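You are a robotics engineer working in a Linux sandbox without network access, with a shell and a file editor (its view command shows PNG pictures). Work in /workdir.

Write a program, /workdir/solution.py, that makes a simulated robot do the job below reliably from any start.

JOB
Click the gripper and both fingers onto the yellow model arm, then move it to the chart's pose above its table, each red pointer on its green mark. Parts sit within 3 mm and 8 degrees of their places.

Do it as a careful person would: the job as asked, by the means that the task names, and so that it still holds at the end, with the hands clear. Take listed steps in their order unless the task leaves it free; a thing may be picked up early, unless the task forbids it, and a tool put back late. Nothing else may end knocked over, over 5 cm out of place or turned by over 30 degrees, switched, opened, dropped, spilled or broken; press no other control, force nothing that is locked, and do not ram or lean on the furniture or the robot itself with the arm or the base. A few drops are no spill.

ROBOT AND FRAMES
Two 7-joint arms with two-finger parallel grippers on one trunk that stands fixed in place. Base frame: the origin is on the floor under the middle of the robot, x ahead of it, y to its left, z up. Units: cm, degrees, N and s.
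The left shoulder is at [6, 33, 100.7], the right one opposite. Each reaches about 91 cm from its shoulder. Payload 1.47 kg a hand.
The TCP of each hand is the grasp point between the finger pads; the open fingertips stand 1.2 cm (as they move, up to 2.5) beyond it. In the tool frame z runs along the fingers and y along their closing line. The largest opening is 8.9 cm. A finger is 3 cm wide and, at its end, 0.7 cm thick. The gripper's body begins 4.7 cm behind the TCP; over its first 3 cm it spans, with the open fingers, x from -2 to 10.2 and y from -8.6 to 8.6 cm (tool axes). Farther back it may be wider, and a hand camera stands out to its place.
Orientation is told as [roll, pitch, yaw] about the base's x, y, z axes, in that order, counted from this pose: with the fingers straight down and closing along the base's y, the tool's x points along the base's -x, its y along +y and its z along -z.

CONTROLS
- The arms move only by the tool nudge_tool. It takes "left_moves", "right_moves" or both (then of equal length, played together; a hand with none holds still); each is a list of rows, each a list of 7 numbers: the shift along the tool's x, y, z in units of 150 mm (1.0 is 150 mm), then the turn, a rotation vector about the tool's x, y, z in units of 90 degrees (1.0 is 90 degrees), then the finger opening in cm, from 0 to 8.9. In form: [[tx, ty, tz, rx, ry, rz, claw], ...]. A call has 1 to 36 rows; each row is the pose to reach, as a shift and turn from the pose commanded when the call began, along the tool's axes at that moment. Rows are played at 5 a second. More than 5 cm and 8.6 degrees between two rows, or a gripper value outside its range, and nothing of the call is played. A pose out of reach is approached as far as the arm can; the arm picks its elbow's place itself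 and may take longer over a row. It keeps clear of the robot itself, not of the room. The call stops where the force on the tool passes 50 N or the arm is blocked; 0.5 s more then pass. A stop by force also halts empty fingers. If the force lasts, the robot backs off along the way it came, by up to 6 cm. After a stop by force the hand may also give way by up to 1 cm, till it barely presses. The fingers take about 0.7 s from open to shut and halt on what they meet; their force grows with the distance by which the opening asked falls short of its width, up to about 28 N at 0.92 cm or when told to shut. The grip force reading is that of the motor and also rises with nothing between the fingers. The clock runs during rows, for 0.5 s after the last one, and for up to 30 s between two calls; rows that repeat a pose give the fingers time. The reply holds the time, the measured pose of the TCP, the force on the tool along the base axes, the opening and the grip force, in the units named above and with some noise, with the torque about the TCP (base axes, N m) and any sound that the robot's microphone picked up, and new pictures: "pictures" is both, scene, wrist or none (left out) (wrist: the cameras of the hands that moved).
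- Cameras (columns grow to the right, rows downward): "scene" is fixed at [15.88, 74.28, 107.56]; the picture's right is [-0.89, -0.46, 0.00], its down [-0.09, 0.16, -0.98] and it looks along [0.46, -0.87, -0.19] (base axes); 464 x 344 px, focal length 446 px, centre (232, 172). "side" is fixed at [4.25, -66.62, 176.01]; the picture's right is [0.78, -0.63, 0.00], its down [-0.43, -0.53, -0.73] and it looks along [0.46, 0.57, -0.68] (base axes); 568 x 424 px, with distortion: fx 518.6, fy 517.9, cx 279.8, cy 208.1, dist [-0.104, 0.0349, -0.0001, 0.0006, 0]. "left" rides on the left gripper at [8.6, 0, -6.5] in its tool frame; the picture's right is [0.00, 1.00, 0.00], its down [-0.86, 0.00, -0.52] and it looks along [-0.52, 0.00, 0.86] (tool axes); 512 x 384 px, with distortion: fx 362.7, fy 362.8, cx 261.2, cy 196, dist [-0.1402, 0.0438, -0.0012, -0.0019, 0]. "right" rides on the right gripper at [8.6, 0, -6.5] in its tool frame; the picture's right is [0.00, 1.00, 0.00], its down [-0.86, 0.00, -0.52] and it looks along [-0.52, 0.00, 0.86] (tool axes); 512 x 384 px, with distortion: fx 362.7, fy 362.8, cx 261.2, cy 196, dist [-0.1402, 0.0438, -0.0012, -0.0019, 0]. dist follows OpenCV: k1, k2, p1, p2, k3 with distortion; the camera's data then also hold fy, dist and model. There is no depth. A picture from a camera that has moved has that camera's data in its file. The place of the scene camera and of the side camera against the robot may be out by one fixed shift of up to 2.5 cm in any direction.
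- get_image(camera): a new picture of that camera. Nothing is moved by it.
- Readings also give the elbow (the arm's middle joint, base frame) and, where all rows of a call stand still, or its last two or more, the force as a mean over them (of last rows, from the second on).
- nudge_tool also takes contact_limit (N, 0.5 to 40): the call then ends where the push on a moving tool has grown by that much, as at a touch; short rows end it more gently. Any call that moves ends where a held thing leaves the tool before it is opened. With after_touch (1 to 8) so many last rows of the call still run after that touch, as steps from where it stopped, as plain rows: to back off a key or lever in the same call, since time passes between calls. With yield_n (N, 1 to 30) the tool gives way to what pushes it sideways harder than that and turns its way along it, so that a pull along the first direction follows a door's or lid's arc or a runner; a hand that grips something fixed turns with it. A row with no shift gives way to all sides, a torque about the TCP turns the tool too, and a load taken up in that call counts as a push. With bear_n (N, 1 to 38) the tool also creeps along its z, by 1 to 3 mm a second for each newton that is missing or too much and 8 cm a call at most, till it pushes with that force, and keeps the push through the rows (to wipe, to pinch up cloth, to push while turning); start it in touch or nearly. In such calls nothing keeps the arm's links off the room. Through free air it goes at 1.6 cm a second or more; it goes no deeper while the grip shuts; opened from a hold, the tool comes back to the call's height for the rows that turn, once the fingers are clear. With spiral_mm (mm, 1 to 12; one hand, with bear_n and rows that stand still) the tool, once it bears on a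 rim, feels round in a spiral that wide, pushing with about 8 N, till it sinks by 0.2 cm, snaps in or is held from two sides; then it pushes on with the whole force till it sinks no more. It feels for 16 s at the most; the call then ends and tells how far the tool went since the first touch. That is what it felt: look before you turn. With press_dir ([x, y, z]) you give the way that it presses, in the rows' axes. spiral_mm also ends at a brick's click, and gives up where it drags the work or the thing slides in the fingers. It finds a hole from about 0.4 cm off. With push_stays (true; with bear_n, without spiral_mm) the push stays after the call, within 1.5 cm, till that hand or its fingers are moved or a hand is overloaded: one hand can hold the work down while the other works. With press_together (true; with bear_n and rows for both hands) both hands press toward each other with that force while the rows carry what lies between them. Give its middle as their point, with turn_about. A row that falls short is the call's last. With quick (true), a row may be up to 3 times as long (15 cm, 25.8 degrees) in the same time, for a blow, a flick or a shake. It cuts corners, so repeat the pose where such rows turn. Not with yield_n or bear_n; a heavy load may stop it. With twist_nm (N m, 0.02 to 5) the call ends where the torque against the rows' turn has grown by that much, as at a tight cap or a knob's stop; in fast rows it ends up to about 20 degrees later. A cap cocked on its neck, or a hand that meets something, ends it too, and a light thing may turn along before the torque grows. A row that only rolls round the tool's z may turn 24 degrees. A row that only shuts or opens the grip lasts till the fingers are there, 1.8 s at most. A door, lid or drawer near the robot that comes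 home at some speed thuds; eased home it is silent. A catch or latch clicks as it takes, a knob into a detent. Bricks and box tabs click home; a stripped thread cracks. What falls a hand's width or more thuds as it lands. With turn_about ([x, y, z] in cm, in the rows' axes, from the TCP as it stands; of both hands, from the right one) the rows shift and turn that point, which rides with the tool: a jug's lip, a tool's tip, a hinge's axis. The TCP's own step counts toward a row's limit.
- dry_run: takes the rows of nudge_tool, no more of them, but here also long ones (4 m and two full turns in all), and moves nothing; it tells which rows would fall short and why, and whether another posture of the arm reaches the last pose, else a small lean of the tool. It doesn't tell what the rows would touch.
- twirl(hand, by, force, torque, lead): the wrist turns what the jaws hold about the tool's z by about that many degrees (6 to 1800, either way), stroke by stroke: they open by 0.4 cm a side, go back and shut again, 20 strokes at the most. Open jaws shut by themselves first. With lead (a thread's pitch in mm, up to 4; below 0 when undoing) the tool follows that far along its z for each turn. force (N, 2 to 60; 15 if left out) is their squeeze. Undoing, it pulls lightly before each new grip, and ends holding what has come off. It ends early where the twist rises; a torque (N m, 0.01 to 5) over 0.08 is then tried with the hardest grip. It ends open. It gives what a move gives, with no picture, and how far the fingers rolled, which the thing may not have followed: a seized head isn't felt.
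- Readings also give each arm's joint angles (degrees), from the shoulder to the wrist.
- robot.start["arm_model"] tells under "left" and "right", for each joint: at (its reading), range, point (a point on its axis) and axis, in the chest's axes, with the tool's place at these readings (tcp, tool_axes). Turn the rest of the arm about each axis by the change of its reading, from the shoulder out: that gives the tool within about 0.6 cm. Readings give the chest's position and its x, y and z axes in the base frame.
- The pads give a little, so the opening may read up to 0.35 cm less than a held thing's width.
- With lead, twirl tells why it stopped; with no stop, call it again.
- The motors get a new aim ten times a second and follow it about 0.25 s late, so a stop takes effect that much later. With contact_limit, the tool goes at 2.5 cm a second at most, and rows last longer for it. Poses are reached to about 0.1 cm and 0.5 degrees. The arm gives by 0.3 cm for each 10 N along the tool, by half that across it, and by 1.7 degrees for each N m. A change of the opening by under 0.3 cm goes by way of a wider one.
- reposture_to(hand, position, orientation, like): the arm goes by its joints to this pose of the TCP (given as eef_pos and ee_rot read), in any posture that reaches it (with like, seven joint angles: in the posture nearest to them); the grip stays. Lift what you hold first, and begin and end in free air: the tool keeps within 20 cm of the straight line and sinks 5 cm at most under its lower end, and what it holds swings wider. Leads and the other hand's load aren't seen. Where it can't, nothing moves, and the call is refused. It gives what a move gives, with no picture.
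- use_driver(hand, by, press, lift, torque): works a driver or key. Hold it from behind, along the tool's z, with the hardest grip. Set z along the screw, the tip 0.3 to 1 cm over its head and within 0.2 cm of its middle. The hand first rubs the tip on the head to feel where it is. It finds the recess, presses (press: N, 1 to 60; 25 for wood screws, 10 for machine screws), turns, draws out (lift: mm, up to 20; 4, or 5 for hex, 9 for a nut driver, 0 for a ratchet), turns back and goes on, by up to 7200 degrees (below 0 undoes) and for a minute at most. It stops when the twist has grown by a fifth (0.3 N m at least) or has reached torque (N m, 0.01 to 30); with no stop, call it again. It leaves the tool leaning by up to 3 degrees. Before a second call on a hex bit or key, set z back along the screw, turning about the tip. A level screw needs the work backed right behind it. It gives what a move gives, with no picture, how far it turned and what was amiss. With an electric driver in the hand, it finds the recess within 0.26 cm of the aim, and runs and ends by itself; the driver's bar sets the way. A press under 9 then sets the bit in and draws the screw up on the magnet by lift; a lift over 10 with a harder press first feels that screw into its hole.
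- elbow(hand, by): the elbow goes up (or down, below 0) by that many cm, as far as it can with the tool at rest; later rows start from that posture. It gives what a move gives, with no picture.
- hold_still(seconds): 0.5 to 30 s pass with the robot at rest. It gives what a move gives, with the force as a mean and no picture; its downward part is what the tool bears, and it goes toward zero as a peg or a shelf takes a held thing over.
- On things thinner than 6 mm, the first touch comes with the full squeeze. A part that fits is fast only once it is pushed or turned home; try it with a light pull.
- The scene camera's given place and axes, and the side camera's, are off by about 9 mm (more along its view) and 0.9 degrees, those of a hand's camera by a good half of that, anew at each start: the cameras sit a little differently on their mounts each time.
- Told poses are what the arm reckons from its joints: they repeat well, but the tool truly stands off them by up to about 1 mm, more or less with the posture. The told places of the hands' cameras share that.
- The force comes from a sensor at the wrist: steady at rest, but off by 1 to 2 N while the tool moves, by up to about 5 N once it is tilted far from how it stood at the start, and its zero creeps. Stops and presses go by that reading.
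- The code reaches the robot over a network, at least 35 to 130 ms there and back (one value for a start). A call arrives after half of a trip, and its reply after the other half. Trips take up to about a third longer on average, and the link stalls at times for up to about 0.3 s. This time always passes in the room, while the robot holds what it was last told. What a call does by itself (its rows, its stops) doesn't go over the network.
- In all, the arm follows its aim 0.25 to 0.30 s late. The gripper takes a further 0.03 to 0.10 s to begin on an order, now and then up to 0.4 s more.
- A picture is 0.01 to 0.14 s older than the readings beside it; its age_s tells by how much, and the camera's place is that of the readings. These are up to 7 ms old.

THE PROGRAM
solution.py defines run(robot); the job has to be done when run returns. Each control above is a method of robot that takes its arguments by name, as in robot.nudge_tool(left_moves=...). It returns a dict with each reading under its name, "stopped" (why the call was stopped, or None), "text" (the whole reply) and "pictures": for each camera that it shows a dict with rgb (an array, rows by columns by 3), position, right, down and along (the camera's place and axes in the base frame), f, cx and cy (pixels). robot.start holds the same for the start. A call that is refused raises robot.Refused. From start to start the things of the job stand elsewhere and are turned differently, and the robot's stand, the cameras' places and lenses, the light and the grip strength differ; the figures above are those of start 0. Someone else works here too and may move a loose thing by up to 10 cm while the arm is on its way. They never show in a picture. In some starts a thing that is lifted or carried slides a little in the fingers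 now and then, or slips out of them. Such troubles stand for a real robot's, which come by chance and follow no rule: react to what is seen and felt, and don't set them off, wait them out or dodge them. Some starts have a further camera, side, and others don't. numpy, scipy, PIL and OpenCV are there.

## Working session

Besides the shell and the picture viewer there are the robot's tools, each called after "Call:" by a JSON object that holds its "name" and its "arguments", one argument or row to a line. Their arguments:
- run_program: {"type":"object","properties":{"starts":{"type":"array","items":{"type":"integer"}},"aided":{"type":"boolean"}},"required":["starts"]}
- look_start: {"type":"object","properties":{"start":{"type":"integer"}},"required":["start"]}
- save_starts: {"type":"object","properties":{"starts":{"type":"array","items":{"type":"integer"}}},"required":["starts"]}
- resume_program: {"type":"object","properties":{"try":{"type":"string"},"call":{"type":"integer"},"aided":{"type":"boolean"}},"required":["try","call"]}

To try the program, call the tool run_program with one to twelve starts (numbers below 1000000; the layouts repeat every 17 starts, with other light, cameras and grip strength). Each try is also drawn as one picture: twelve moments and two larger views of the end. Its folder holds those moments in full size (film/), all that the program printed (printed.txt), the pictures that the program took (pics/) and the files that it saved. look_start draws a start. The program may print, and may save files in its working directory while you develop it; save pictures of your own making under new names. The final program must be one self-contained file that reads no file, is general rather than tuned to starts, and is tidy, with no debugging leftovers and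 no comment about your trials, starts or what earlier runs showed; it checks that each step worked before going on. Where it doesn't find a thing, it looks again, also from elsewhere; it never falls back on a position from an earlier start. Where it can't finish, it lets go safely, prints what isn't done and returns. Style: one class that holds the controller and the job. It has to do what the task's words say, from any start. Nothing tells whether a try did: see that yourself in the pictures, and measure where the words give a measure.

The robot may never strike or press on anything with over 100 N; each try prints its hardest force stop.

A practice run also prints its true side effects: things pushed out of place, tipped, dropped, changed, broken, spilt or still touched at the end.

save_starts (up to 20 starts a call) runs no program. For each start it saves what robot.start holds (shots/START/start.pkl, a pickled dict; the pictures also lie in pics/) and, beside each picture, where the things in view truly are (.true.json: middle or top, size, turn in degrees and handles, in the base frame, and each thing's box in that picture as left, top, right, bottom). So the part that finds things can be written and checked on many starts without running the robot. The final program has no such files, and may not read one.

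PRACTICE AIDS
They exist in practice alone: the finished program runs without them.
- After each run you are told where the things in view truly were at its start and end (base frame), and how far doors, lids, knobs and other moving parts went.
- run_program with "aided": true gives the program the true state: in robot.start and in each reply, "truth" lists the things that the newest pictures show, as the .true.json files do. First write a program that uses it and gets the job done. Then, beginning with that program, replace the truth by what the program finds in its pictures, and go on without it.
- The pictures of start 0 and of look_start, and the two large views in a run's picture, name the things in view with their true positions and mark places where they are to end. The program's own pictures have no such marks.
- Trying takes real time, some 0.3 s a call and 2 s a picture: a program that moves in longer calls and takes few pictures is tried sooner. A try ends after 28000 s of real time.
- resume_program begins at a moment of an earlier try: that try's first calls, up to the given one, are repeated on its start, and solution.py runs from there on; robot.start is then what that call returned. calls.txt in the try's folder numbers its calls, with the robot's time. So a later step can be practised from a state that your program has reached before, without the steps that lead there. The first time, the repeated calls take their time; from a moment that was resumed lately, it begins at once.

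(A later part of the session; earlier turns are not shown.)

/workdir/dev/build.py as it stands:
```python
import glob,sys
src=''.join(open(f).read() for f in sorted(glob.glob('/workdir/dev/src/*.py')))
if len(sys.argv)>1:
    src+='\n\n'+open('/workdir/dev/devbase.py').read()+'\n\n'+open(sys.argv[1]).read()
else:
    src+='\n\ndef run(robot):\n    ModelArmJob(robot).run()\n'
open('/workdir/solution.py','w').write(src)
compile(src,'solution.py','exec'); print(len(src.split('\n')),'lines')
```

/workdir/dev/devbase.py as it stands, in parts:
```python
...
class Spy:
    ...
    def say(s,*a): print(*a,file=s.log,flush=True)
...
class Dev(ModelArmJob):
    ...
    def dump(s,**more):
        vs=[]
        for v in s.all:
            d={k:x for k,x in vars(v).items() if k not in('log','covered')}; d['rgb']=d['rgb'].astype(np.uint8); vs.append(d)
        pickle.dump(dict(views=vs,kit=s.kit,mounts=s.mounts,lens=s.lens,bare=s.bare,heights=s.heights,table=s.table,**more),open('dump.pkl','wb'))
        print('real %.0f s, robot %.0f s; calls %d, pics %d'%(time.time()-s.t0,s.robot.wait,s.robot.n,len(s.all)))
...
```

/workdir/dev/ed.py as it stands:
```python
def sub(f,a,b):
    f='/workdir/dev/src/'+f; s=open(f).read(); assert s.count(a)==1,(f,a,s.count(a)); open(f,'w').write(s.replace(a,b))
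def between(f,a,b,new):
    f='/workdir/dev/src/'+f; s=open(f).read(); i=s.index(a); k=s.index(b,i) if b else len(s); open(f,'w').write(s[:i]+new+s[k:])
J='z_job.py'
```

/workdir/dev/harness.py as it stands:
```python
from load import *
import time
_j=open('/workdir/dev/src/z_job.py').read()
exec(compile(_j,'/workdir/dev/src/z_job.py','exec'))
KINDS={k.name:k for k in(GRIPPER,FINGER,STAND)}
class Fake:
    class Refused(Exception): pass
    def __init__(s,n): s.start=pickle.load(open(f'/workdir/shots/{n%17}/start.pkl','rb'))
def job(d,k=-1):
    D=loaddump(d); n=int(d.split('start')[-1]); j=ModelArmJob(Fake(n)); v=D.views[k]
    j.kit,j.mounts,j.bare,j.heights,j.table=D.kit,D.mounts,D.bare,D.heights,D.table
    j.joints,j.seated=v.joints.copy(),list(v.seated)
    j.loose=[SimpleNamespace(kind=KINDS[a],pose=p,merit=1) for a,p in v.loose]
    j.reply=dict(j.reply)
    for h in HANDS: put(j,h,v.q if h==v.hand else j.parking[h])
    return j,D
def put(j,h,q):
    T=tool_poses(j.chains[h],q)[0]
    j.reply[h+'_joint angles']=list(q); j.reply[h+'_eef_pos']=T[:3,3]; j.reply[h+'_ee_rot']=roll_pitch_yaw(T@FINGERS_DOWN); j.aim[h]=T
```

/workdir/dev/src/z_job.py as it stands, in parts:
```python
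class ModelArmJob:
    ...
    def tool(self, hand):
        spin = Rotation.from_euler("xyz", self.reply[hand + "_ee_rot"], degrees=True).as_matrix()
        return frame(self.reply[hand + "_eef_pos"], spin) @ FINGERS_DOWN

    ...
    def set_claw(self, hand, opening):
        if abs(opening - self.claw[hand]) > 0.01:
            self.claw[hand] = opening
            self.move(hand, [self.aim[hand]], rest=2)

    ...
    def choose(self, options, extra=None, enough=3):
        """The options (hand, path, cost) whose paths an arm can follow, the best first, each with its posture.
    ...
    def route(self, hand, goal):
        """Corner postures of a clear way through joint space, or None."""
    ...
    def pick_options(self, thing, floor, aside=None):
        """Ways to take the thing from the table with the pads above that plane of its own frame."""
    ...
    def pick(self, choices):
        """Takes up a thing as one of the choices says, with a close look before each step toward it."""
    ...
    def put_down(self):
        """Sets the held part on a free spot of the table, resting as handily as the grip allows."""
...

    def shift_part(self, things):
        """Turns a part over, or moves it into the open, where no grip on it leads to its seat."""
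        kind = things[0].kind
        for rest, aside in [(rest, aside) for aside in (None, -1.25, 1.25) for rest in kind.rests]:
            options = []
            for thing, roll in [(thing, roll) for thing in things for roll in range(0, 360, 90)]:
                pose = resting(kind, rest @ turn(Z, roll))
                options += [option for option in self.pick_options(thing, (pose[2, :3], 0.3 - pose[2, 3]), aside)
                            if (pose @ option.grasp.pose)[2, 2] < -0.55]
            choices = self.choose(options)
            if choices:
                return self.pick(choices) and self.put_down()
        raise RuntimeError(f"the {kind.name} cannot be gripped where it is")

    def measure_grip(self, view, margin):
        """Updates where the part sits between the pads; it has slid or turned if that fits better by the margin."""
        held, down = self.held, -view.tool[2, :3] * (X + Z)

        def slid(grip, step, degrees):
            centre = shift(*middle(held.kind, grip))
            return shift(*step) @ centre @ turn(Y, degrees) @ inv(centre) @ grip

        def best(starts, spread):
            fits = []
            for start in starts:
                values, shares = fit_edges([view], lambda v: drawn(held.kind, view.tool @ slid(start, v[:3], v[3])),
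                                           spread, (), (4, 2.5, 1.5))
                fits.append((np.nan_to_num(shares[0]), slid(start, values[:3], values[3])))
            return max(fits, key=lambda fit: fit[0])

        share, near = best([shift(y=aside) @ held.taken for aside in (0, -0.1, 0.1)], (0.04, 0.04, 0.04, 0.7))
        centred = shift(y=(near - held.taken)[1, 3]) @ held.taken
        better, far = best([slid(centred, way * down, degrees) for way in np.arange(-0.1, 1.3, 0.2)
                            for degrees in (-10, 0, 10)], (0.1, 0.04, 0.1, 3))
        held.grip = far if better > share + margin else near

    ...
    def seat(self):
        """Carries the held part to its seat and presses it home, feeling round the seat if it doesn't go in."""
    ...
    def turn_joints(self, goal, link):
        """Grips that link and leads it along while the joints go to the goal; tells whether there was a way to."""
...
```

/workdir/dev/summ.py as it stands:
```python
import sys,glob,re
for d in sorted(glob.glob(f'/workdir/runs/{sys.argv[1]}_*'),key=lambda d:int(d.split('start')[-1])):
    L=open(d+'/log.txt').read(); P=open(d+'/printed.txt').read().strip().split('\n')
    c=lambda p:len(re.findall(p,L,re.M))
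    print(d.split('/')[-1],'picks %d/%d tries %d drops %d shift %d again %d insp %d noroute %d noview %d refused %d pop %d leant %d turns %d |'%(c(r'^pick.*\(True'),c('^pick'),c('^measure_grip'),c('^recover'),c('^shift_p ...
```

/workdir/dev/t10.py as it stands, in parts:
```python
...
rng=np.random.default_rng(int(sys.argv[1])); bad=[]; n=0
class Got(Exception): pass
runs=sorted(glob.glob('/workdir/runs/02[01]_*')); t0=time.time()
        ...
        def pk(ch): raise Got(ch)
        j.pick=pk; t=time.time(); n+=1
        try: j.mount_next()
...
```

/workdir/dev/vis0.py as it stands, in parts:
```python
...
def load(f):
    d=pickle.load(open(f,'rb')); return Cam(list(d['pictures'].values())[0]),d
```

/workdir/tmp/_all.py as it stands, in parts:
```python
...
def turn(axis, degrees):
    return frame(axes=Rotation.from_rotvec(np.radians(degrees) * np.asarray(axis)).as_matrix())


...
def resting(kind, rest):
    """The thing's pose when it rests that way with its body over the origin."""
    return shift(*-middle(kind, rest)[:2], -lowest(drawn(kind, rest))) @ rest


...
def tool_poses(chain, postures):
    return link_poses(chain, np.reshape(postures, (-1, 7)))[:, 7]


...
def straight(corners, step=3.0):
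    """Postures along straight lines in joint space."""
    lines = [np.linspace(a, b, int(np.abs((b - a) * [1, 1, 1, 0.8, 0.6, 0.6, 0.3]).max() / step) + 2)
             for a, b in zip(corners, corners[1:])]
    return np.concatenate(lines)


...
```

```bash
cd /workdir; python3 - <<'E'
import json,glob
f=sorted(glob.glob('shots/0/pics/*scene*.true.json')+glob.glob('shots/0/*scene*.true.json'))[0]
T=json.load(open(f))
T=T if isinstance(T,list) else T.get('things',T)
for t in T: print({k:v for k,v in t.items() if k!='box'})
E
cd dev; (timeout 560 python3 t10.py 5 > /workdir/tmp/t10a.txt &) ; timeout 560 python3 t10.py 6 > /workdir/tmp/t10b.txt; cat /workdir/tmp/t10a.txt /workdir/tmp/t10b.txt
```

```text
{'name': 'model gripper', 'centre': [45.7, -7.4, 75.2], 'size': [4.8, 2.6, 2.5], 'yaw': -105.0, 'tilt': 0, 'foot_top_z': [74.0, 76.5]}
{'name': 'model finger', 'centre': [75.9, 25.9, 75.9], 'size': [1.2, 1.2, 3.8], 'yaw': -60.0, 'tilt': 0, 'foot_top_z': [74.0, 77.8]}
{'name': 'model finger', 'centre': [48.7, 8.4, 75.9], 'size': [1.2, 1.2, 3.8], 'yaw': 123.0, 'tilt': 0, 'foot_top_z': [74.0, 77.8]}
{'name': 'model forearm', 'centre': [64.1, 10.6, 92.2], 'moves': 'turns', 'axis': [0.87, 0.5, 0.0], 'pivot': [61.2, 14.2, 89.5], 'now': 120.0, 'shut_open': [0.0, 120.0]}
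{'name': 'model arm flange', 'centre': [65.5, 4.7, 98.5], 'moves': 'turns', 'axis': [0.0, 0.0, 1.0], 'pivot': [65.5, 4.7, 98.9], 'now': 0.0, 'shut_open': [-30.0, 150.0]}
{'name': 'model arm wrist', 'centre': [65.5, 4.7, 96.2], 'moves': 'turns', 'axis': [0.87, 0.5, 0.0], 'pivot': [66.4, 5.2, 95.5], 'now': -60.0, 'shut_open': [-90.0, 120.0]}
{'name': 'model arm boom', 'centre': [63.1, 8.9, 86.3], 'moves': 'turns', 'axis': [0.87, 0.5, 0.0], 'pivot': [66.4, 5.2, 83.5], 'now': -60.0, 'shut_open': [-60.0, 60.0]}
{'name': 'red hose plug', 'centre': [46.4, 40.3, 74.7], 'size': [1.4, 1.4, 4.5], 'yaw': -7.0, 'tilt': 90, 'foot_top_z': [74.0, 75.4]}
{'name': 'parts block', 'centre': [57.7, 20.0, 74.9], 'size': [4.8, 9.0, 1.8], 'yaw': -90.0, 'tilt': 0, 'foot_top_z': [74.0, 75.8]}
{'name': 'black hose plug', 'centre': [57.2, 41.3, 74.7], 'size': [1.4, 1.4, 4.5], 'yaw': -7.0, 'tilt': 90, 'foot_top_z': [74.0, 75.4]}
{'name': 'model arm turret', 'centre': [66.8, 5.4, 81.9], 'moves': 'turns', 'axis': [0.0, 0.0, 1.0], 'pivot': [66.4, 5.2, 79.0], 'now': 30.0, 'shut_open': [-120.0, 120.0]}
{'name': 'yellow hose plug', 'centre': [53.6, 47.8, 74.7], 'size': [1.4, 1.4, 4.5], 'yaw': -7.0, 'tilt': 90, 'foot_top_z': [74.0, 75.4]}
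('start17', 'finger', array([ 7.97, -4.42]), array([ 1.  , -0.06,  0.  ]), np.float32(0.93182564)) 3s
('start21', 'finger', array([-0.23,  6.12]), array([-0.36, -0.93,  0.  ]), np.float32(0.019996643)) 3s
('start23', 'finger', array([  8.73, -29.03]), array([ 0.93, -0.37,  0.  ]), np.float32(7.0065084)) 2s
('start19', 'finger', array([8.64, 0.06]), array([-0.88, -0.47,  0.  ]), np.float32(2.3040924)) 3s
('start16', 'finger', array([6.72, 3.69]), array([-0.51,  0.86,  0.  ]), np.float32(0.68041897)) 3s
('start24', 'finger', array([-3.26, 12.77]), array([0.29, 0.96, 0.  ]), np.float32(0.20827608)) 3s
('_start9', 'finger', array([  7.29, -27.33]), array([0.97, 0.23, 0.  ]), np.float32(5.9449005)) 2s
('start17', 'finger', array([-0.41,  6.32]), array([ 0.34, -0.94,  0.  ]), np.float32(0.020004272)) 3s
('start26', 'finger', array([-4.6 ,  9.46]), array([ 0.68, -0.73,  0.  ]), np.float32(1.1751614)) 3s
('_start9', 'finger', array([ 8.41, -4.75]), array([0.24, 0.97, 0.  ]), np.float32(2.6832132)) 3s
('start23', 'finger', array([-2.29, 10.56]), array([-0.08, -1.  ,  0.  ]), np.float32(1.5216019)) 3s
('start27', 'finger', array([-5.25, -0.83]), array([-0.35,  0.94,  0.  ]), np.float32(0.020004272)) 3s
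('start19', 'finger', array([-8.56,  8.04]), array([-0.99, -0.14,  0.  ]), np.float32(0.46032047)) 3s
('start19', 'finger', array([ 5.56, -1.96]), array([0.1 , 0.99, 0.  ]), np.float32(0.014933586)) 3s
('start22', 'finger', array([8.14, 3.46]), array([ 0.68, -0.73,  0.  ]), np.float32(1.6168013)) 3s
('start12', 'finger', array([  5.97, -12.35]), array([-0.35,  0.94,  0.  ]), np.float32(0.106446266)) 3s
('start23', 'finger', array([-0.93,  6.36]), array([0.67, 0.74, 0.  ]), np.float32(0.020004272)) 3s
('start25', 'finger', array([ 8.47, -4.17]), array([0.99, 0.15, 0.  ]), np.float32(1.4329453)) 3s
('start21', 'finger', array([-7.36,  3.3 ]), array([-0.88,  0.48,  0.  ]), np.float32(0.019996643)) 3s
('_start9', 'finger', array([ 9.87, -1.46]), array([-0.99,  0.17,  0.  ]), np.float32(3.5667791)) 3s
('start12', 'finger', array([-4.45,  8.65]), array([ 0.31, -0.95,  0.  ]), np.float32(0.31199455)) 3s
('start12', 'finger', array([  9.9 , -21.47]), array([ 0.05, -1.  ,  0.  ]), np.float32(4.433573)) 2s
('start26', 'finger', array([ 7.23, -9.97]), array([-0.68,  0.74,  0.  ]), np.float32(1.0307922)) 3s
('start26', 'finger', array([ 8.82, -4.72]), array([0.92, 0.39, 0.  ]), np.float32(1.865202)) 3s
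('start26', 'gripper', array([ 9.5 , -3.08]), array([0.65, 0.76, 0.  ]), np.float32(2.054737)) 5s
('start18', 'finger', array([-15.18, -18.15]), array([-0.23, -0.97,  0.  ]), np.float32(0.07967758)) 2s
('start21', 'finger', array([-5.63, -1.2 ]), array([-0.05, -1.  ,  0.  ]), np.float32(0.019996643)) 3s
('start27', 'finger', array([8.26, 5.05]), array([0.99, 0.16, 0.  ]), np.float32(1.2245464)) 3s
('_start9', 'gripper', array([ 7.34, -0.74]), array([ 0.,  0., -1.]), np.float32(0.33911514)) 5s
('start24', 'finger', array([0.4 , 6.32]), array([ 0.57, -0.82,  0.  ]), np.float32(0.019996643)) 3s
('start17', 'finger', array([ 8.84, -1.5 ]), array([-0.41,  0.91,  0.  ]), np.float32(2.904399)) 3s
('start24', 'finger', array([-6.02, 10.08]), array([ 0.65, -0.76,  0.  ]), np.float32(0.5387702)) 2s
('start23', 'finger', array([-2.69, 13.73]), array([ 0.1 , -0.99,  0.  ]), np.float32(0.8307328)) 2s
('start26', 'finger', array([-6.23, 10.08]), array([0.76, 0.64, 0.  ]), np.float32(1.008693)) 2s
('start19', 'finger', array([-1.1 , 13.88]), array([-1.  , -0.02,  0.  ]), np.float32(1.7440104)) 2s
('start16', 'finger', array([0.06, 6.19]), array([-0.45, -0.89,  0.  ]), np.float32(0.019996643)) 3s
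('start16', 'finger', array([ 5.9 , -7.96]), array([-0.09,  1.  ,  0.  ]), np.float32(0.3828268)) 2s
('start28', 'finger', array([-0.05,  8.49]), array([0.96, 0.28, 0.  ]), np.float32(0.713336)) 2s
('_start5', 'finger', array([  7.18, -18.86]), array([-0.61,  0.79,  0.  ]), np.float32(1.0446978)) 2s
('start18', 'finger', array([-7.51, 10.43]), array([-0.34,  0.94,  0.  ]), np.float32(0.43756175)) 2s
('start25', 'finger', array([4.67, 3.77]), array([ 0.67, -0.75,  0.  ]), np.float32(0.019996643)) 3s
('start20', 'finger', array([ 7.01, -8.77]), array([ 0.39, -0.92,  0.  ]), np.float32(1.0730724)) 2s
('start21', 'finger', array([-3.46, -4.15]), array([-0.91,  0.4 ,  0.  ]), np.float32(0.019996643)) 3s
('start17', 'finger', array([ 9.33, -7.12]), array([-0.95,  0.32,  0.  ]), np.float32(2.995946)) 2s
('start17', 'finger', array([ 6.06, -2.94]), array([ 0.42, -0.91,  0.  ]), np.float32(0.05439377)) 3s
('start12', 'finger', array([  6.61, -13.63]), array([0.47, 0.88, 0.  ]), np.float32(0.48521233)) 2s
('start24', 'finger', array([-5.77, -0.11]), array([0.11, 0.99, 0.  ]), np.float32(0.019996643)) 3s
('start24', 'finger', array([7.58, 0.49]), array([-0.83, -0.55,  0.  ]), np.float32(1.2611151)) 2s
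618 48
('start28', 'finger', array([-4.41, 10.1 ]), array([-0.96,  0.27,  0.  ]), np.float32(1.376415)) 3s
('start19', 'finger', array([  8.04, -27.18]), array([-0.17,  0.99,  0.  ]), np.float32(5.262793)) 2s
('start20', 'finger', array([-3.66,  9.61]), array([1.  , 0.04, 0.  ]), np.float32(2.1597672)) 4s
('start16', 'finger', array([-2.3,  6.5]), array([-0.56,  0.83,  0.  ]), np.float32(0.019996643)) 4s
('start25', 'finger', array([  7.45, -20.69]), array([ 0.91, -0.41,  0.  ]), np.float32(0.4959135)) 2s
('start22', 'finger', array([6.38, 3.01]), array([-0.09, -1.  ,  0.  ]), np.float32(0.8523197)) 4s
('_start5', 'gripper', array([ 9.36, -4.59]), array([ 0.,  0., -1.]), np.float32(2.017416)) 6s
('_start5', 'finger', array([ 7.45, -0.38]), array([0.82, 0.57, 0.  ]), np.float32(0.6554651)) 3s
('start28', 'finger', array([-6.3 ,  5.64]), array([-0.84,  0.55,  0.  ]), np.float32(0.019996643)) 4s
('start16', 'finger', array([ 0.2 , -6.41]), array([ 0.82, -0.58,  0.  ]), np.float32(0.019996643)) 3s
('start17', 'finger', array([ 0.46, -5.17]), array([0.93, 0.37, 0.  ]), np.float32(0.020004272)) 3s
('start16', 'finger', array([ 7.09, -6.44]), array([-0.45,  0.9 ,  0.  ]), np.float32(1.1165562)) 3s
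('start16', 'finger', array([ 6.79, -0.72]), array([-0.62,  0.79,  0.  ]), np.float32(0.6411743)) 3s
('start22', 'finger', array([-15.93,  -3.81]), array([ 0.53, -0.85,  0.  ]), np.float32(0.46909904)) 2s
('start18', 'finger', array([-4.9 , -3.87]), array([0.22, 0.98, 0.  ]), np.float32(0.019996643)) 3s
('start19', 'finger', array([-2.78, -5.77]), array([ 0.53, -0.85,  0.  ]), np.float32(0.019996643)) 3s
('start26', 'finger', array([4.  , 4.33]), array([-0.35, -0.94,  0.  ]), np.float32(0.020004272)) 3s
('start28', 'finger', array([-2.55, 14.62]), array([-0.77, -0.64,  0.  ]), np.float32(0.18477869)) 2s
('start20', 'finger', array([  9.26, -24.55]), array([-0.95,  0.31,  0.  ]), np.float32(4.0451775)) 2s
('start20', 'finger', array([-4.33,  5.75]), array([-0.24, -0.97,  0.  ]), np.float32(0.020004272)) 3s
('start22', 'finger', array([-5.17,  8.68]), array([-0.71,  0.7 ,  0.  ]), np.float32(0.10717487)) 3s
('start22', 'finger', array([ 3.62, -5.99]), array([-0.71,  0.71,  0.  ]), np.float32(0.019996643)) 3s
('start22', 'finger', array([ 2.15, -5.75]), array([1.  , 0.01, 0.  ]), np.float32(0.019996643)) 3s
('start22', 'finger', array([-5.5,  6.3]), array([-0.97,  0.25,  0.  ]), np.float32(0.019996643)) 3s
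('start22', 'finger', array([-5.56, -0.35]), array([ 0.22, -0.98,  0.  ]), np.float32(0.019996643)) 3s
('_start9', 'finger', array([-13.05,   8.04]), array([ 0.86, -0.5 ,  0.  ]), np.float32(0.004184723)) 3s
('_start9', 'finger', array([  8.41, -12.67]), array([-0.09,  1.  ,  0.  ]), np.float32(2.8854742)) 3s
('_start9', 'finger', array([-5.61,  4.86]), array([-0.09,  1.  ,  0.  ]), np.float32(0.019996643)) 3s
('start19', 'finger', array([9.81, 0.27]), array([ 0.09, -1.  ,  0.  ]), np.float32(4.292412)) 3s
('_start9', 'finger', array([ 6.65, -7.91]), array([ 0.7 , -0.72,  0.  ]), np.float32(0.09439278)) 3s
('_start9', 'gripper', array([-1.09, 10.31]), array([-0.51,  0.86,  0.  ]), np.float32(1.2124224)) 6s
('start26', 'finger', array([-5.52, 10.42]), array([-0.92,  0.39,  0.  ]), np.float32(0.9343295)) 3s
('start26', 'finger', array([9.33, 4.62]), array([0.83, 0.55, 0.  ]), np.float32(2.512765)) 3s
('start26', 'finger', array([-6.27, 10.89]), array([-0.95,  0.32,  0.  ]), np.float32(0.5542307)) 3s
('start19', 'finger', array([ 9.84, -1.65]), array([0.53, 0.85, 0.  ]), np.float32(3.5980473)) 2s
('start19', 'finger', array([  5.96, -16.19]), array([ 0.29, -0.96,  0.  ]), np.float32(0.17620754)) 2s
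('start17', 'finger', array([  9.58, -10.35]), array([0.99, 0.13, 0.  ]), np.float32(2.542407)) 2s
('_start9', 'finger', array([  5.26, -26.12]), array([0.43, 0.9 , 0.  ]), np.float32(3.4195392)) 2s
('_start9', 'finger', array([  6.47, -21.86]), array([-0.31, -0.95,  0.  ]), np.float32(1.1939862)) 2s
('start28', 'finger', array([6.72, 0.51]), array([-0.33, -0.94,  0.  ]), np.float32(0.879961)) 2s
('start28', 'finger', array([-4.91,  5.33]), array([-0.32,  0.95,  0.  ]), np.float32(0.019996643)) 3s
('start28', 'finger', array([ 7., -5.]), array([0.85, 0.52, 0.  ]), np.float32(0.14650059)) 2s
('_start9', 'finger', array([-15.88,  -1.28]), array([0.54, 0.84, 0.  ]), np.float32(0.40634632)) 2s
('_start9', 'gripper', array([ 9.23, -4.3 ]), array([ 0.95, -0.32,  0.  ]), np.float32(2.4850035)) 4s
('_start9', 'gripper', array([ 9.09, -2.58]), array([ 0.13, -0.99,  0.  ]), np.float32(1.7450371)) 4s
('start25', 'finger', array([  9.48, -11.18]), array([-0.32,  0.95,  0.  ]), np.float32(3.6556349)) 2s
('start12', 'gripper', array([7.46, 2.41]), array([-0.99, -0.13,  0.  ]), np.float32(1.2505941)) 5s
('start20', 'finger', array([  8.68, -20.85]), array([0.47, 0.89, 0.  ]), np.float32(2.7649417)) 1s
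('start26', 'finger', array([ 7.93, -8.65]), array([-0.45,  0.89,  0.  ]), np.float32(1.9504261)) 2s
('start26', 'finger', array([0.56, 8.73]), array([ 0.09, -1.  ,  0.  ]), np.float32(0.4646368)) 2s
('_start9', 'finger', array([  7.37, -16.8 ]), array([ 0.69, -0.73,  0.  ]), np.float32(0.8234625)) 2s
('_start9', 'finger', array([4.74, 8.74]), array([-0.77,  0.64,  0.  ]), np.float32(0.8665443)) 2s
('_start9', 'finger', array([  5.89, -13.94]), array([-0.24,  0.97,  0.  ]), np.float32(0.15924263)) 2s
('start26', 'finger', array([ 6.66, -3.18]), array([0.52, 0.85, 0.  ]), np.float32(0.45282555)) 2s
('start26', 'finger', array([6.89, 5.06]), array([-0.5 ,  0.86,  0.  ]), np.float32(0.85196495)) 3s
('start17', 'finger', array([ 9.65, -3.58]), array([-0.82,  0.58,  0.  ]), np.float32(3.3458548)) 2s
('start17', 'finger', array([ 8.32, -3.77]), array([ 0.36, -0.93,  0.  ]), np.float32(2.4376698)) 3s
('start27', 'finger', array([-9.64, 11.61]), array([1.  , 0.05, 0.  ]), np.float32(0.15817451)) 2s
('start27', 'finger', array([ 4.13, -5.53]), array([ 0.75, -0.66,  0.  ]), np.float32(0.020004272)) 3s
('start26', 'finger', array([ 8.4 , -0.63]), array([-1.  , -0.06,  0.  ]), np.float32(2.146309)) 2s
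504 60
```

```bash
cd /workdir/dev; python3 - <<'E'
from ed import *
between(J,'    def shift_part(self, things):','    def measure_grip(','''    def shift_choices(self, things):
        """Ways to take one of the things such that it can be set down again, on its handiest side if possible."""
        kind = things[0].kind
        for rest, aside in [(rest, aside) for aside in (None, -1.25, 1.25) for rest in kind.rests]:
            options = []
            for thing, roll in [(thing, roll) for thing in things for roll in range(0, 360, 90)]:
                pose = resting(kind, rest @ turn(Z, roll))
                options += [option for option in self.pick_options(thing, (pose[2, :3], 0.3 - pose[2, 3]), aside)
                            if (pose @ option.grasp.pose)[2, 2] < -0.55]
            choices = self.choose(options)
            if choices:
                return choices
        return []

    def shift_part(self, things):
        """Turns a part over, or moves it into the open, where no grip on it leads to its seat.

        Where the model arm stands in the way, its turret is swung aside first.
        """
        standing = self.joints
        for swing in (0, -60, 60):
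            self.joints = swung = standing + [swing, 0, 0, 0, 0]
            choices, self.joints = self.shift_choices(things), standing
            if choices and (not swing or self.turn_joints(swung, 2)):
                return self.pick(self.shift_choices(things) if swing else choices) and self.put_down()
        raise RuntimeError(f"the {things[0].kind.name} cannot be gripped where it is")

''')
E
sed -i 's/j.pick=pk; /j.pick=pk; j.joints=PARKED.copy(); j.turn_joints=lambda g,l:TJ(j,g,l); /; s/^class Got/def TJ(j,g,l):\n    j.reach=lambda ch:(ok.append(bool(ch)),None)[1]; ok=[]; ModelArmJob.turn_joints(j,g,l); del j.reach\n    if ok and ok[0]: j.joints=g\n    return bool(ok and ok[0])\nclass Got/; s/\[10,16\]/[5,16]/; s/<500/<280/' t10.py
(timeout 560 python3 t10.py 5 > /workdir/tmp/t10a.txt &) ; timeout 560 python3 t10.py 6 > /workdir/tmp/t10b.txt; sleep 15; cat /workdir/tmp/t10a.txt /workdir/tmp/t10b.txt | sed 's/array//g; s/np.float32//' | cut -c1-90
```

```text
('start21', 'finger', ([-15.88, -17.83]), ([-0.51,  0.86,  0.  ]), (0.30177975)) 4s
('start25', 'finger', ([-3.23, -4.8 ]), ([-0.99,  0.13,  0.  ]), (0.019996643)) 9s
('start16', 'finger', ([-10.88,   9.7 ]), ([-0.59,  0.81,  0.  ]), (0.43884325)) 7s
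('start16', 'finger', ([ 4.57, -4.39]), ([-0.92,  0.38,  0.  ]), (0.019996643)) 8s
('start27', 'finger', ([-13.25,   8.12]), ([-0.92,  0.38,  0.  ]), (0.20293236)) 7s
336 5
('start27', 'finger', ([-11.99,   8.58]), ([-0.89,  0.45,  0.  ]), (0.51408005)) 7s
('start23', 'finger', ([-3.05, -5.17]), ([0.93, 0.37, 0.  ]), (0.020004272)) 8s
('start22', 'finger', ([-5.67,  3.17]), ([-0.15,  0.99,  0.  ]), (0.019996643)) 8s
('start16', 'finger', ([-15.94,  -3.23]), ([0.51, 0.86, 0.  ]), (0.49973965)) 6s
('start25', 'finger', ([ 4.63, -9.39]), ([-0.98,  0.19,  0.  ]), (0.019996643)) 8s
('start24', 'finger', ([-4.82,  3.55]), ([-0.47, -0.88,  0.  ]), (0.019996643)) 10s
('start26', 'finger', ([  3.71, -28.99]), ([-0.66, -0.75,  0.  ]), (5.9264503)) 4s
246 7
```

```bash
cd /workdir/dev; cat > e12.py <<'E'
class Drop(Dev):
    drops=0
    def travel(s,hand,posture,goal):
        if not hasattr(s,'rng'): s.rng=np.random.default_rng(int(abs(s.robot.start['left_eef_pos'][0]*1000+s.robot.start['right_eef_pos'][1]*77)))
        if s.held and s.held.hand==hand and s.tag=='seat' and s.drops<3 and s.rng.random()<0.55:
            c=s.route(hand,posture)
            if c is not None:
                P=straight(c); q=P[min(len(P)-1,int(s.rng.uniform(0.3,1.1)*len(P)))]
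                if super().travel(hand,q,tool_poses(s.chains[hand],q)[0]):
                    s.drops+=1; s.say('TEST DROP',s.held.kind.name,s.tool(hand)[:3,3]-s.kit[:3,3])
                    s.set_claw(hand,s.held.opening); s.set_claw(hand,0.0)
                return False
        return super().travel(hand,posture,goal)
def run(robot):
    j=Drop(robot)
    try: j.run()
    finally: j.dump()
E
python3 build.py e12.py
```

```text
1839 lines
```

Call:
{"name": "run_program", "arguments": {
  "starts": [0,1,3,4,6,7,8,10],
  "aided": true
}}

```text
start 0: the program ran to its end; ended at 480 s after 333 calls; force stops 0; side effects: none; picture: runs/023_start0/film.png
truly, at the start (base frame, cm): model gripper middle [45.7, -7.4, 75.2], turned -105.0 degrees; model finger middle [75.9, 25.9, 75.9], turned -60.0 degrees; model finger middle [48.7, 8.4, 75.9], turned 123.0 degrees; model forearm middle [64.1, 10.6, 92.2], turned to 120.0 degrees (shut 0.0, open 120.0); model arm flange middle [65.5, 4.7, 98.5], turned to 0.0 degrees (shut -30.0, open 150.0); model arm wrist middle [65.5, 4.7, 96.2], turned to -60.0 degrees (shut -90.0, open 120.0); model arm boom middle [63.1, 8.9, 86.3], turned to -60.0 degrees (shut -60.0, open 60.0); red hose plug middle [46.4, 40.3, 74.7], turned -7.0 degrees; parts block middle [57.7, 20.0, 74.9], turned -90.0 degrees; black hose plug middle [57.2, 41.3, 74.7], turned -7.0 degrees; model arm turret middle [66.8, 5.4, 81.9], turned to 30.0 degrees (shut -120.0, open 120.0); yellow hose plug middle [53.6, 47.8, 74.7], turned -7.0 degrees
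truly, at the end (base frame, cm): model gripper middle [56.5, -10.0, 89.1], turned -29.0 degrees; model finger middle [57.7, -10.6, 86.7], turned 150.0 degrees; model finger middle [55.4, -9.3, 86.7], turned 63.0 degrees
truly, parts that move: model forearm turns from 0 (shut) to 120 (open) degrees: 120 at the start, 60.4 to 120 on the way, 60.4 at the end; model arm flange turns from -30 (shut) to 150 (open) degrees: 0 at the start, -2.5 to 90.2 on the way, 90 at the end; model arm wrist turns from -90 (shut) to 120 (open) degrees: -60 at the start, -60.6 to 89.2 on the way, 89.1 at the end; model arm boom turns from -60 (shut) to 60 (open) degrees: -60 at the start, -60 to 30.3 on the way, 30.3 at the end; model arm turret turns from -120 (shut) to 120 (open) degrees: 30 at the start, -29.8 to 30 on the way, -29.8 at the end
Done: parts mounted, all pointers on their marks.
real 463 s, robot 417 s; calls 333, pics 57

start 1: the program ran to its end; ended at 386 s after 260 calls; force stops 0; side effects: none; picture: runs/023_start1/film.png
truly, at the start (base frame, cm): model gripper middle [29.0, -4.3, 75.2], turned -146.0 degrees; model finger middle [25.6, 8.9, 75.9], turned -30.0 degrees; model finger middle [37.4, 8.9, 76.9], turned 103.0 degrees; model forearm middle [44.1, 25.6, 92.2], turned to 120.0 degrees (shut 0.0, open 120.0); model arm flange middle [45.5, 19.7, 98.5], turned to 0.0 degrees (shut -30.0, open 150.0); model arm wrist middle [45.5, 19.7, 96.2], turned to -60.0 degrees (shut -90.0, open 120.0); model arm boom middle [43.1, 23.9, 86.3], turned to -60.0 degrees (shut -60.0, open 60.0); model arm turret middle [46.8, 20.4, 81.9], turned to 30.0 degrees (shut -120.0, open 120.0); parts block middle [37.7, 35.0, 74.9], turned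 -90.0 degrees; black hose plug middle [37.2, 56.3, 74.7], turned -7.0 degrees; model arm chart middle [70.1, -4.8, 87.3], turned -99.0 degrees; red hose plug middle [26.4, 55.3, 74.7], turned -7.0 degrees; green hose plug middle [40.8, 65.8, 74.7], turned -7.0 degrees; yellow hose plug middle [33.6, 62.8, 74.7], turned -7.0 degrees
truly, at the end (base frame, cm): model gripper middle [45.5, 19.7, 100.2], turned -60.0 degrees; model finger middle [46.2, 18.6, 102.5], turned 30.0 degrees; model finger middle [44.9, 20.8, 102.6], turned -60.0 degrees; red hose plug middle [26.4, 55.3, 74.7], turned -7.0 degrees; model forearm middle [44.1, 25.6, 92.2], turned to 120.0 degrees (shut 0.0, open 120.0); black hose plug middle [37.2, 56.3, 74.7], turned -7.0 degrees; model arm flange middle [45.5, 19.7, 98.5], turned to -0.3 degrees (shut -30.0, open 150.0); yellow hose plug middle [33.6, 62.8, 74.7], turned -7.0 degrees; blue hose plug middle [30.0, 66.8, 74.7], turned -7.0 degrees; model arm wrist middle [45.5, 19.7, 96.2], turned to -60.0 degrees (shut -90.0, open 120.0); model arm boom middle [43.1, 23.9, 86.3], turned to -60.0 degrees (shut -60.0, open 60.0); parts block middle [37.7, 35.0, 74.9], turned -90.0 degrees; green hose plug middle [40.8, 65.8, 74.7], turned -7.0 degrees
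truly, parts that move: model forearm turns from 0 (shut) to 120 (open) degrees: 120 at the start, 120 to 120 on the way, 120 at the end; model arm flange turns from -30 (shut) to 150 (open) degrees: 0 at the start, -0.3 to 0 on the way, -0.3 at the end; model arm wrist turns from -90 (shut) to 120 (open) degrees: -60 at the start, -60.1 to -60 on the way, -60 at the end; model arm boom turns from -60 (shut) to 60 (open) degrees: -60 at the start, -60 to -60 on the way, -60 at the end; model arm turret turns from -120 (shut) to 120 (open) degrees: 30 at the start, 30 to 30 on the way, 30 at the end
Stopped: the finger cannot be gripped where it is
Not done: the finger is not mounted; the model arm is not confirmed in the chart's pose
real 377 s, robot 313 s; calls 260, pics 46

start 3: the program ran to its end; ended at 722 s after 462 calls; force stops 0; side effects: none; picture: runs/023_start3/film.png
truly, at the start (base frame, cm): model gripper middle [50.4, -16.1, 75.2], turned 95.0 degrees; model finger middle [39.9, -0.8, 75.9], turned 6.0 degrees; model finger middle [54.1, 12.9, 76.9], turned 150.0 degrees; model arm flange middle [55.5, 19.7, 98.5], turned to 0.0 degrees (shut -30.0, open 150.0); model arm wrist middle [55.5, 19.7, 96.2], turned to -60.0 degrees (shut -90.0, open 120.0); model forearm middle [54.1, 25.6, 92.2], turned to 120.0 degrees (shut 0.0, open 120.0); model arm boom middle [53.1, 23.9, 86.3], turned to -60.0 degrees (shut -60.0, open 60.0); model arm turret middle [56.8, 20.4, 81.9], turned to 30.0 degrees (shut -120.0, open 120.0); model arm chart middle [77.5, -7.8, 87.3], turned -76.0 degrees; parts block middle [47.7, 35.0, 74.9], turned -90.0 degrees
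truly, at the end (base frame, cm): model gripper middle [46.5, 5.2, 89.3], turned 150.0 degrees; model finger middle [45.4, 5.9, 87.0], turned -120.0 degrees; model finger middle [47.6, 4.5, 87.0], turned 149.0 degrees; red hose plug middle [36.4, 55.3, 74.7], turned -7.0 degrees; blue hose plug middle [40.0, 66.8, 74.7], turned -7.0 degrees
truly, parts that move: model arm flange turns from -30 (shut) to 150 (open) degrees: 0 at the start, -0.2 to 90 on the way, 90 at the end; model arm wrist turns from -90 (shut) to 120 (open) degrees: -60 at the start, -60.2 to 89.8 on the way, 89.8 at the end; model forearm turns from 0 (shut) to 120 (open) degrees: 120 at the start, 60.3 to 120 on the way, 60.3 at the end; model arm boom turns from -60 (shut) to 60 (open) degrees: -60 at the start, -60 to 29.5 on the way, 29.5 at the end; model arm turret turns from -120 (shut) to 120 (open) degrees: 30 at the start, -30.2 to 30 on the way, -30.2 at the end
Done: parts mounted, all pointers on their marks.
real 604 s, robot 539 s; calls 462, pics 77

start 4: the program ran to its end; ended at 1210 s after 891 calls; force stops 0; side effects: none; picture: runs/023_start4/film.png
truly, at the start (base frame, cm): model gripper middle [51.7, -20.5, 75.2], turned 115.0 degrees; model finger middle [39.9, 4.7, 76.9], turned -179.0 degrees; model finger middle [49.9, 20.1, 75.9], turned 55.0 degrees; model forearm middle [44.1, 15.6, 92.2], turned to 120.0 degrees (shut 0.0, open 120.0); model arm flange middle [45.5, 9.7, 98.5], turned to 0.0 degrees (shut -30.0, open 150.0); model arm wrist middle [45.5, 9.7, 96.2], turned to -60.0 degrees (shut -90.0, open 120.0); model arm boom middle [43.1, 13.9, 86.3], turned to -60.0 degrees (shut -60.0, open 60.0); model arm turret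 middle [46.8, 10.4, 81.9], turned to 30.0 degrees (shut -120.0, open 120.0); parts block middle [37.7, 25.0, 74.9], turned -90.0 degrees; model arm chart middle [69.8, -17.1, 87.3], turned -87.0 degrees; black hose plug middle [37.2, 46.3, 74.7], turned -7.0 degrees; red hose plug middle [26.4, 45.3, 74.7], turned -7.0 degrees; yellow hose plug middle [33.6, 52.8, 74.7], turned -7.0 degrees
truly, at the end (base frame, cm): model gripper middle [45.5, 9.7, 100.2], turned -58.0 degrees; model finger middle [46.2, 8.6, 102.5], turned 123.0 degrees; model finger middle [45.3, 9.7, 102.0], turned -61.0 degrees; red hose plug middle [26.4, 45.3, 74.7], turned -7.0 degrees; blue hose plug middle [30.0, 56.8, 74.7], turned -7.0 degrees; yellow hose plug middle [33.6, 52.8, 74.7], turned -7.0 degrees; black hose plug middle [37.2, 46.3, 74.7], turned -7.0 degrees; green hose plug middle [40.8, 55.8, 74.7], turned -7.0 degrees
truly, parts that move: model forearm turns from 0 (shut) to 120 (open) degrees: 120 at the start, 120 to 120 on the way, 120 at the end; model arm flange turns from -30 (shut) to 150 (open) degrees: 0 at the start, -0.2 to 0.3 on the way, 0.2 at the end; model arm wrist turns from -90 (shut) to 120 (open) degrees: -60 at the start, -60.2 to -59.1 on the way, -60.1 at the end; model arm boom turns from -60 (shut) to 60 (open) degrees: -60 at the start, -60 to -60 on the way, -60 at the end; model arm turret turns from -120 (shut) to 120 (open) degrees: 30 at the start, 30 to 30 on the way, 30 at the end
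Stopped: the finger was not found
Not done: the finger is not mounted; the model arm is not confirmed in the chart's pose
real 991 s, robot 916 s; calls 891, pics 184

start 6: the program ran to its end; ended at 470 s after 302 calls; force stops 0; side effects: none; picture: runs/023_start6/film.png
truly, at the start (base frame, cm): model gripper middle [35.5, 2.7, 75.2], turned -94.0 degrees; model finger middle [38.0, 9.2, 75.9], turned -27.0 degrees; model finger middle [56.0, -2.5, 76.9], turned 153.0 degrees; model arm flange middle [55.5, 4.7, 98.5], turned to 0.0 degrees (shut -30.0, open 150.0); model arm wrist middle [55.5, 4.7, 96.2], turned to -60.0 degrees (shut -90.0, open 120.0); model forearm middle [54.1, 10.6, 92.2], turned to 120.0 degrees (shut 0.0, open 120.0); model arm boom middle [53.1, 8.9, 86.3], turned to -60.0 degrees (shut -60.0, open 60.0); model arm turret middle [56.8, 5.4, 81.9], turned to 30.0 degrees (shut -120.0, open 120.0); parts block middle [47.7, 20.0, 74.9], turned -90.0 degrees; red hose plug middle [36.4, 40.3, 74.7], turned -7.0 degrees
truly, at the end (base frame, cm): model gripper middle [46.5, -9.9, 89.1], turned 149.0 degrees; model finger middle [47.7, -10.6, 86.7], turned -31.0 degrees; model finger middle [45.4, -9.3, 86.7], turned 152.0 degrees; blue hose plug middle [40.0, 51.8, 74.7], turned -7.0 degrees; red hose plug middle [36.4, 40.3, 74.7], turned -7.0 degrees; yellow hose plug middle [43.6, 47.8, 74.7], turned -7.0 degrees
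truly, parts that move: model arm flange turns from -30 (shut) to 150 (open) degrees: 0 at the start, -2.9 to 90 on the way, 90 at the end; model arm wrist turns from -90 (shut) to 120 (open) degrees: -60 at the start, -60.5 to 89.2 on the way, 89.1 at the end; model forearm turns from 0 (shut) to 120 (open) degrees: 120 at the start, 60.4 to 120 on the way, 60.4 at the end; model arm boom turns from -60 (shut) to 60 (open) degrees: -60 at the start, -60 to 30.2 on the way, 30.2 at the end; model arm turret turns from -120 (shut) to 120 (open) degrees: 30 at the start, -29.9 to 30 on the way, -29.9 at the end
Done: parts mounted, all pointers on their marks.
real 460 s, robot 414 s; calls 302, pics 52

start 7: the program ran to its end; ended at 478 s after 319 calls; force stops 0; side effects: none; picture: runs/023_start7/film.png
truly, at the start (base frame, cm): model gripper middle [36.4, -31.2, 75.2], turned 81.0 degrees; model finger middle [40.3, 4.9, 75.9], turned -71.0 degrees; model finger middle [37.9, -21.4, 75.9], turned -179.0 degrees; model arm flange middle [55.5, -5.3, 98.5], turned to 0.0 degrees (shut -30.0, open 150.0); model forearm middle [54.1, 0.6, 92.2], turned to 120.0 degrees (shut 0.0, open 120.0); model arm wrist middle [55.5, -5.3, 96.2], turned to -60.0 degrees (shut -90.0, open 120.0); model arm boom middle [53.1, -1.1, 86.3], turned to -60.0 degrees (shut -60.0, open 60.0); model arm turret middle [56.8, -4.6, 81.9], turned to 30.0 degrees (shut -120.0, open 120.0); parts block middle [47.7, 10.0, 74.9], turned -90.0 degrees; red hose plug middle [36.4, 30.3, 74.7], turned -7.0 degrees; black hose plug middle [47.2, 31.3, 74.7], turned -7.0 degrees
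truly, at the end (base frame, cm): model gripper middle [46.6, -19.9, 89.4], turned 150.0 degrees; model finger middle [47.7, -20.6, 87.0], turned -30.0 degrees; model finger middle [45.5, -19.3, 87.0], turned -30.0 degrees; blue hose plug middle [40.0, 41.8, 74.7], turned -7.0 degrees; model arm wrist middle [46.6, -19.8, 93.3], turned to 89.3 degrees (shut -90.0, open 120.0)
truly, parts that move: model arm flange turns from -30 (shut) to 150 (open) degrees: 0 at the start, -0.4 to 90 on the way, 90 at the end; model forearm turns from 0 (shut) to 120 (open) degrees: 120 at the start, 60.2 to 120 on the way, 60.2 at the end; model arm wrist turns from -90 (shut) to 120 (open) degrees: -60 at the start, -60.6 to 89.3 on the way, 89.3 at the end; model arm boom turns from -60 (shut) to 60 (open) degrees: -60 at the start, -60 to 29.4 on the way, 29.4 at the end; model arm turret turns from -120 (shut) to 120 (open) degrees: 30 at the start, -29.8 to 30 on the way, -29.8 at the end
Done: parts mounted, all pointers on their marks.
real 450 s, robot 392 s; calls 319, pics 55

start 8: the program ran to its end; ended at 247 s after 166 calls; force stops 0; side effects: none; picture: runs/023_start8/film.png
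truly, at the start (base frame, cm): model gripper middle [48.1, -24.6, 75.2], turned 83.0 degrees; model finger middle [56.1, 3.4, 76.9], turned 36.0 degrees; model finger middle [60.2, 7.4, 76.9], turned 8.0 degrees; model forearm middle [64.1, 15.6, 92.2], turned to 120.0 degrees (shut 0.0, open 120.0); model arm flange middle [65.5, 9.7, 98.5], turned to 0.0 degrees (shut -30.0, open 150.0); model arm wrist middle [65.5, 9.7, 96.2], turned to -60.0 degrees (shut -90.0, open 120.0); model arm boom middle [63.1, 13.9, 86.3], turned to -60.0 degrees (shut -60.0, open 60.0); parts block middle [57.7, 25.0, 74.9], turned -90.0 degrees; model arm turret middle [66.8, 10.4, 81.9], turned to 30.0 degrees (shut -120.0, open 120.0); red hose plug middle [46.4, 45.3, 74.7], turned -7.0 degrees; black hose plug middle [57.2, 46.3, 74.7], turned -7.0 degrees
truly, at the end (base frame, cm): model gripper middle [56.5, -4.9, 89.1], turned 150.0 degrees; model finger middle [57.7, -5.6, 86.7], turned -121.0 degrees; model finger middle [55.4, -4.3, 86.7], turned -30.0 degrees
truly, parts that move: model forearm turns from 0 (shut) to 120 (open) degrees: 120 at the start, 60.3 to 120 on the way, 60.4 at the end; model arm flange turns from -30 (shut) to 150 (open) degrees: 0 at the start, -0.1 to 90 on the way, 90 at the end; model arm wrist turns from -90 (shut) to 120 (open) degrees: -60 at the start, -60.3 to 89.2 on the way, 89.1 at the end; model arm boom turns from -60 (shut) to 60 (open) degrees: -60 at the start, -60 to 30.2 on the way, 30.2 at the end; model arm turret turns from -120 (shut) to 120 (open) degrees: 30 at the start, -29.9 to 30 on the way, -29.9 at the end
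Done: parts mounted, all pointers on their marks.
real 255 s, robot 221 s; calls 166, pics 26

start 10: the program ran to its end; ended at 756 s after 498 calls; force stops 0; side effects: none; picture: runs/023_start10/film.png
truly, at the start (base frame, cm): model gripper middle [67.0, -12.9, 75.2], turned -5.0 degrees; model finger middle [63.4, 18.4, 75.9], turned 60.0 degrees; model finger middle [52.3, 5.7, 76.9], turned 146.0 degrees; blue hose plug middle [45.0, 56.8, 74.7], turned -7.0 degrees; yellow hose plug middle [48.6, 52.8, 74.7], turned -7.0 degrees; red hose plug middle [41.4, 45.3, 74.7], turned -7.0 degrees; green hose plug middle [55.8, 55.8, 74.7], turned -7.0 degrees; black hose plug middle [52.2, 46.3, 74.7], turned -7.0 degrees
truly, at the end (base frame, cm): model gripper middle [51.6, -4.9, 89.0], turned 151.0 degrees; model finger middle [52.8, -5.6, 86.7], turned 151.0 degrees; model finger middle [50.5, -4.3, 86.7], turned 151.0 degrees; red hose plug middle [41.4, 45.3, 74.7], turned -7.0 degrees; blue hose plug middle [45.0, 56.8, 74.7], turned -7.0 degrees
truly, parts that move: model forearm turns from 0 (shut) to 120 (open) degrees: 120 at the start, 60.8 to 120 on the way, 60.8 at the end; model arm flange turns from -30 (shut) to 150 (open) degrees: 0 at the start, -0.2 to 90 on the way, 90 at the end; model arm wrist turns from -90 (shut) to 120 (open) degrees: -60 at the start, -60.9 to 89.2 on the way, 89.1 at the end; model arm boom turns from -60 (shut) to 60 (open) degrees: -60 at the start, -60 to 30.1 on the way, 30.1 at the end; model arm turret turns from -120 (shut) to 120 (open) degrees: 30 at the start, -29.6 to 30 on the way, -29.6 at the end
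Done: parts mounted, all pointers on their marks.
real 686 s, robot 624 s; calls 498, pics 79
```

```bash
cd /workdir; python3 dev/summ.py 023; sed 's/array//g; s/ tilt [0-9]*\/[0-9]*//g; s/parts block[^|]*|//' runs/023_start1/log.txt | cut -c1-230 | tail -42
```

```text
023_start0 picks 7/8 tries 3 drops 3 shift 1 again 0 insp 5 noroute 0 noview 0 refused 0 pop 0 leant 0 turns 2 | Done: parts mounted, all pointers on their marks.
023_start1 picks 5/7 tries 2 drops 2 shift 1 again 0 insp 2 noroute 0 noview 0 refused 0 pop 0 leant 0 turns 0 | Stopped: the finger cannot be gripped where it is / Not done: the finger is not mounted; the model arm is not co
023_start3 picks 10/10 tries 3 drops 4 shift 3 again 1 insp 5 noroute 0 noview 0 refused 0 pop 0 leant 0 turns 2 | Done: parts mounted, all pointers on their marks.
023_start4 picks 9/10 tries 53 drops 3 shift 0 again 3 insp 4 noroute 0 noview 0 refused 0 pop 0 leant 0 turns 0 | Stopped: the finger was not found / Not done: the finger is not mounted; the model arm is not co
023_start6 picks 7/7 tries 3 drops 3 shift 1 again 0 insp 5 noroute 0 noview 0 refused 0 pop 0 leant 0 turns 2 | Done: parts mounted, all pointers on their marks.
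023_start7 picks 6/6 tries 3 drops 2 shift 1 again 1 insp 4 noroute 3 noview 0 refused 0 pop 0 leant 0 turns 2 | Done: parts mounted, all pointers on their marks.
023_start8 picks 3/3 tries 3 drops 0 shift 0 again 0 insp 2 noroute 0 noview 0 refused 1 pop 0 leant 0 turns 2 | Done: parts mounted, all pointers on their marks.
023_start10 picks 10/10 tries 14 drops 3 shift 4 again 0 insp 5 noroute 0 noview 0 refused 0 pop 0 leant 0 turns 2 | Done: parts mounted, all pointers on their marks.
read_goal [48-59 v11 cpu 1] [-30.  30.  60.  90.  90.]
pick [59-72 v13 cpu 0] (True, 'left', 'total 1.3 lean 0 open 4.8', ([0.88]), 2.6)
measure_grip [76-76 v14 cpu 0] (([-0.1]), ([-0.04,  0.03, -0.04]), 'err [-0.03  0.05 -0.06]')
measure_seat [76-76 v14 cpu 0] (0, (([-0.04,  0.07,  0.01, -0.1 ,  0.09]), ([0.52])))
   [78 nudge_tool] ['heard: snap']
parts_seen [82-82 v15 cpu 0] ([True, False, False], ([0.92, 0.13, 0.13]))
seat [72-82 v15 cpu 1] [True, False, False]
pick [82-94 v17 cpu 0] (True, 'left', 'total 3.3 lean 15 open 2.4', ([0.76]), 1.2)
TEST DROP finger [-3.83 -9.64 22.57]
   [96 nudge_tool] ['heard: thud']
take_stock [118-118 v20 cpu 1]  finger [-20.78 -11.3 ] z1.0 m1.30 err [ 0.01 -0.01 -0.08] | finger [-4.3  -7.13] z0.0 m1.58 err [-0.03  0.01 -0.04]
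search_near [99-118 v20 cpu 1] 
recover [97-118 v20 cpu 1] 
put_down [97-118 v20 cpu 1] 
seat [94-118 v20 cpu 2] [True, False, False]
parts_seen [125-125 v22 cpu 0] ([True, False, False], ([0.9 , 0.1 , 0.05]))
inspect [118-125 v22 cpu 3] (([ 29.64, -60.47, 120.12, -59.74,   0.58]), [30.0, -60.0, 120.0, -60.1, -0.0], ([-60.52,  88.52, -62.43, 149.  ,  87.95]))
pick [125-136 v24 cpu 0] (True, 'left', 'total 2.0 lean 15 open 3.4', ([0.61]), 1.2)
measure_grip [140-140 v25 cpu 0] (([0.12]), ([ 0.09, -0.05,  0.08]), 'err [-0.04  0.09 -0.07]')
measure_seat [140-140 v25 cpu 0] (1, (([ 0.01, -0.04,  0.01, -0.49, -7.58]), ([0.72])))
   [142 nudge_tool] ['heard: snap']
parts_seen [146-146 v26 cpu 0] ([True, True, False], ([0.67, 0.9 , 0.02]))
seat [136-146 v26 cpu 1] [True, True, False]
pick [146-158 v28 cpu 0] (True, 'left', 'total 3.4 lean 30 open 3.4', ([0.77]), 1.2)
   [161 nudge_tool] ["stopped in row 26 (left hand): the force on the tool changed by as much as was asked; the commanded pose now lies on the row's lin"]
take_stock [175-175 v31 cpu 1]  finger [-20.05 -15.52] z0.0 m1.60 err [-0.06 -0.04 -0.09]
search_near [163-175 v31 cpu 1] 
put_down [158-175 v31 cpu 2] 
shift_part [146-175 v31 cpu 4] 
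pick [175-186 v33 cpu 0] (True, 'left', 'total 4.9 lean 0 open 3.4', ([0.67]), 1.2)
TEST DROP finger [-2.63  2.6  31.45]
take_stock [211-211 v36 cpu 0]  finger [2.81 7.03] z1.0 m0.91 err [  4.31   6.41 -26.76]
search_near [194-211 v36 cpu 1] 
recover [192-211 v36 cpu 1] 
put_down [192-211 v36 cpu 1] 
seat [186-211 v36 cpu 2] [True, True, False]
take_stock [236-236 v40 cpu 1]  finger [-11.35  -0.54] z0.0 m1.04 err [ -9.86  -2.25 -27.06]
search_near [221-236 v40 cpu 1] 
pick [211-236 v40 cpu 2] (False, 'left', 'total 4.0 lean 30 open 3.4', ([0.  , 0.21, 0.35]), None)
take_stock [258-258 v45 cpu 1]  finger [0.86 5.12] z1.0 m1.17 err [  2.36   4.51 -26.76]
search_near [247-258 v45 cpu 1] 
pick [236-258 v45 cpu 1] (False, 'left', 'total 4.9 lean 0 open 3.4', ([0.53,  nan,  nan]), None)
```

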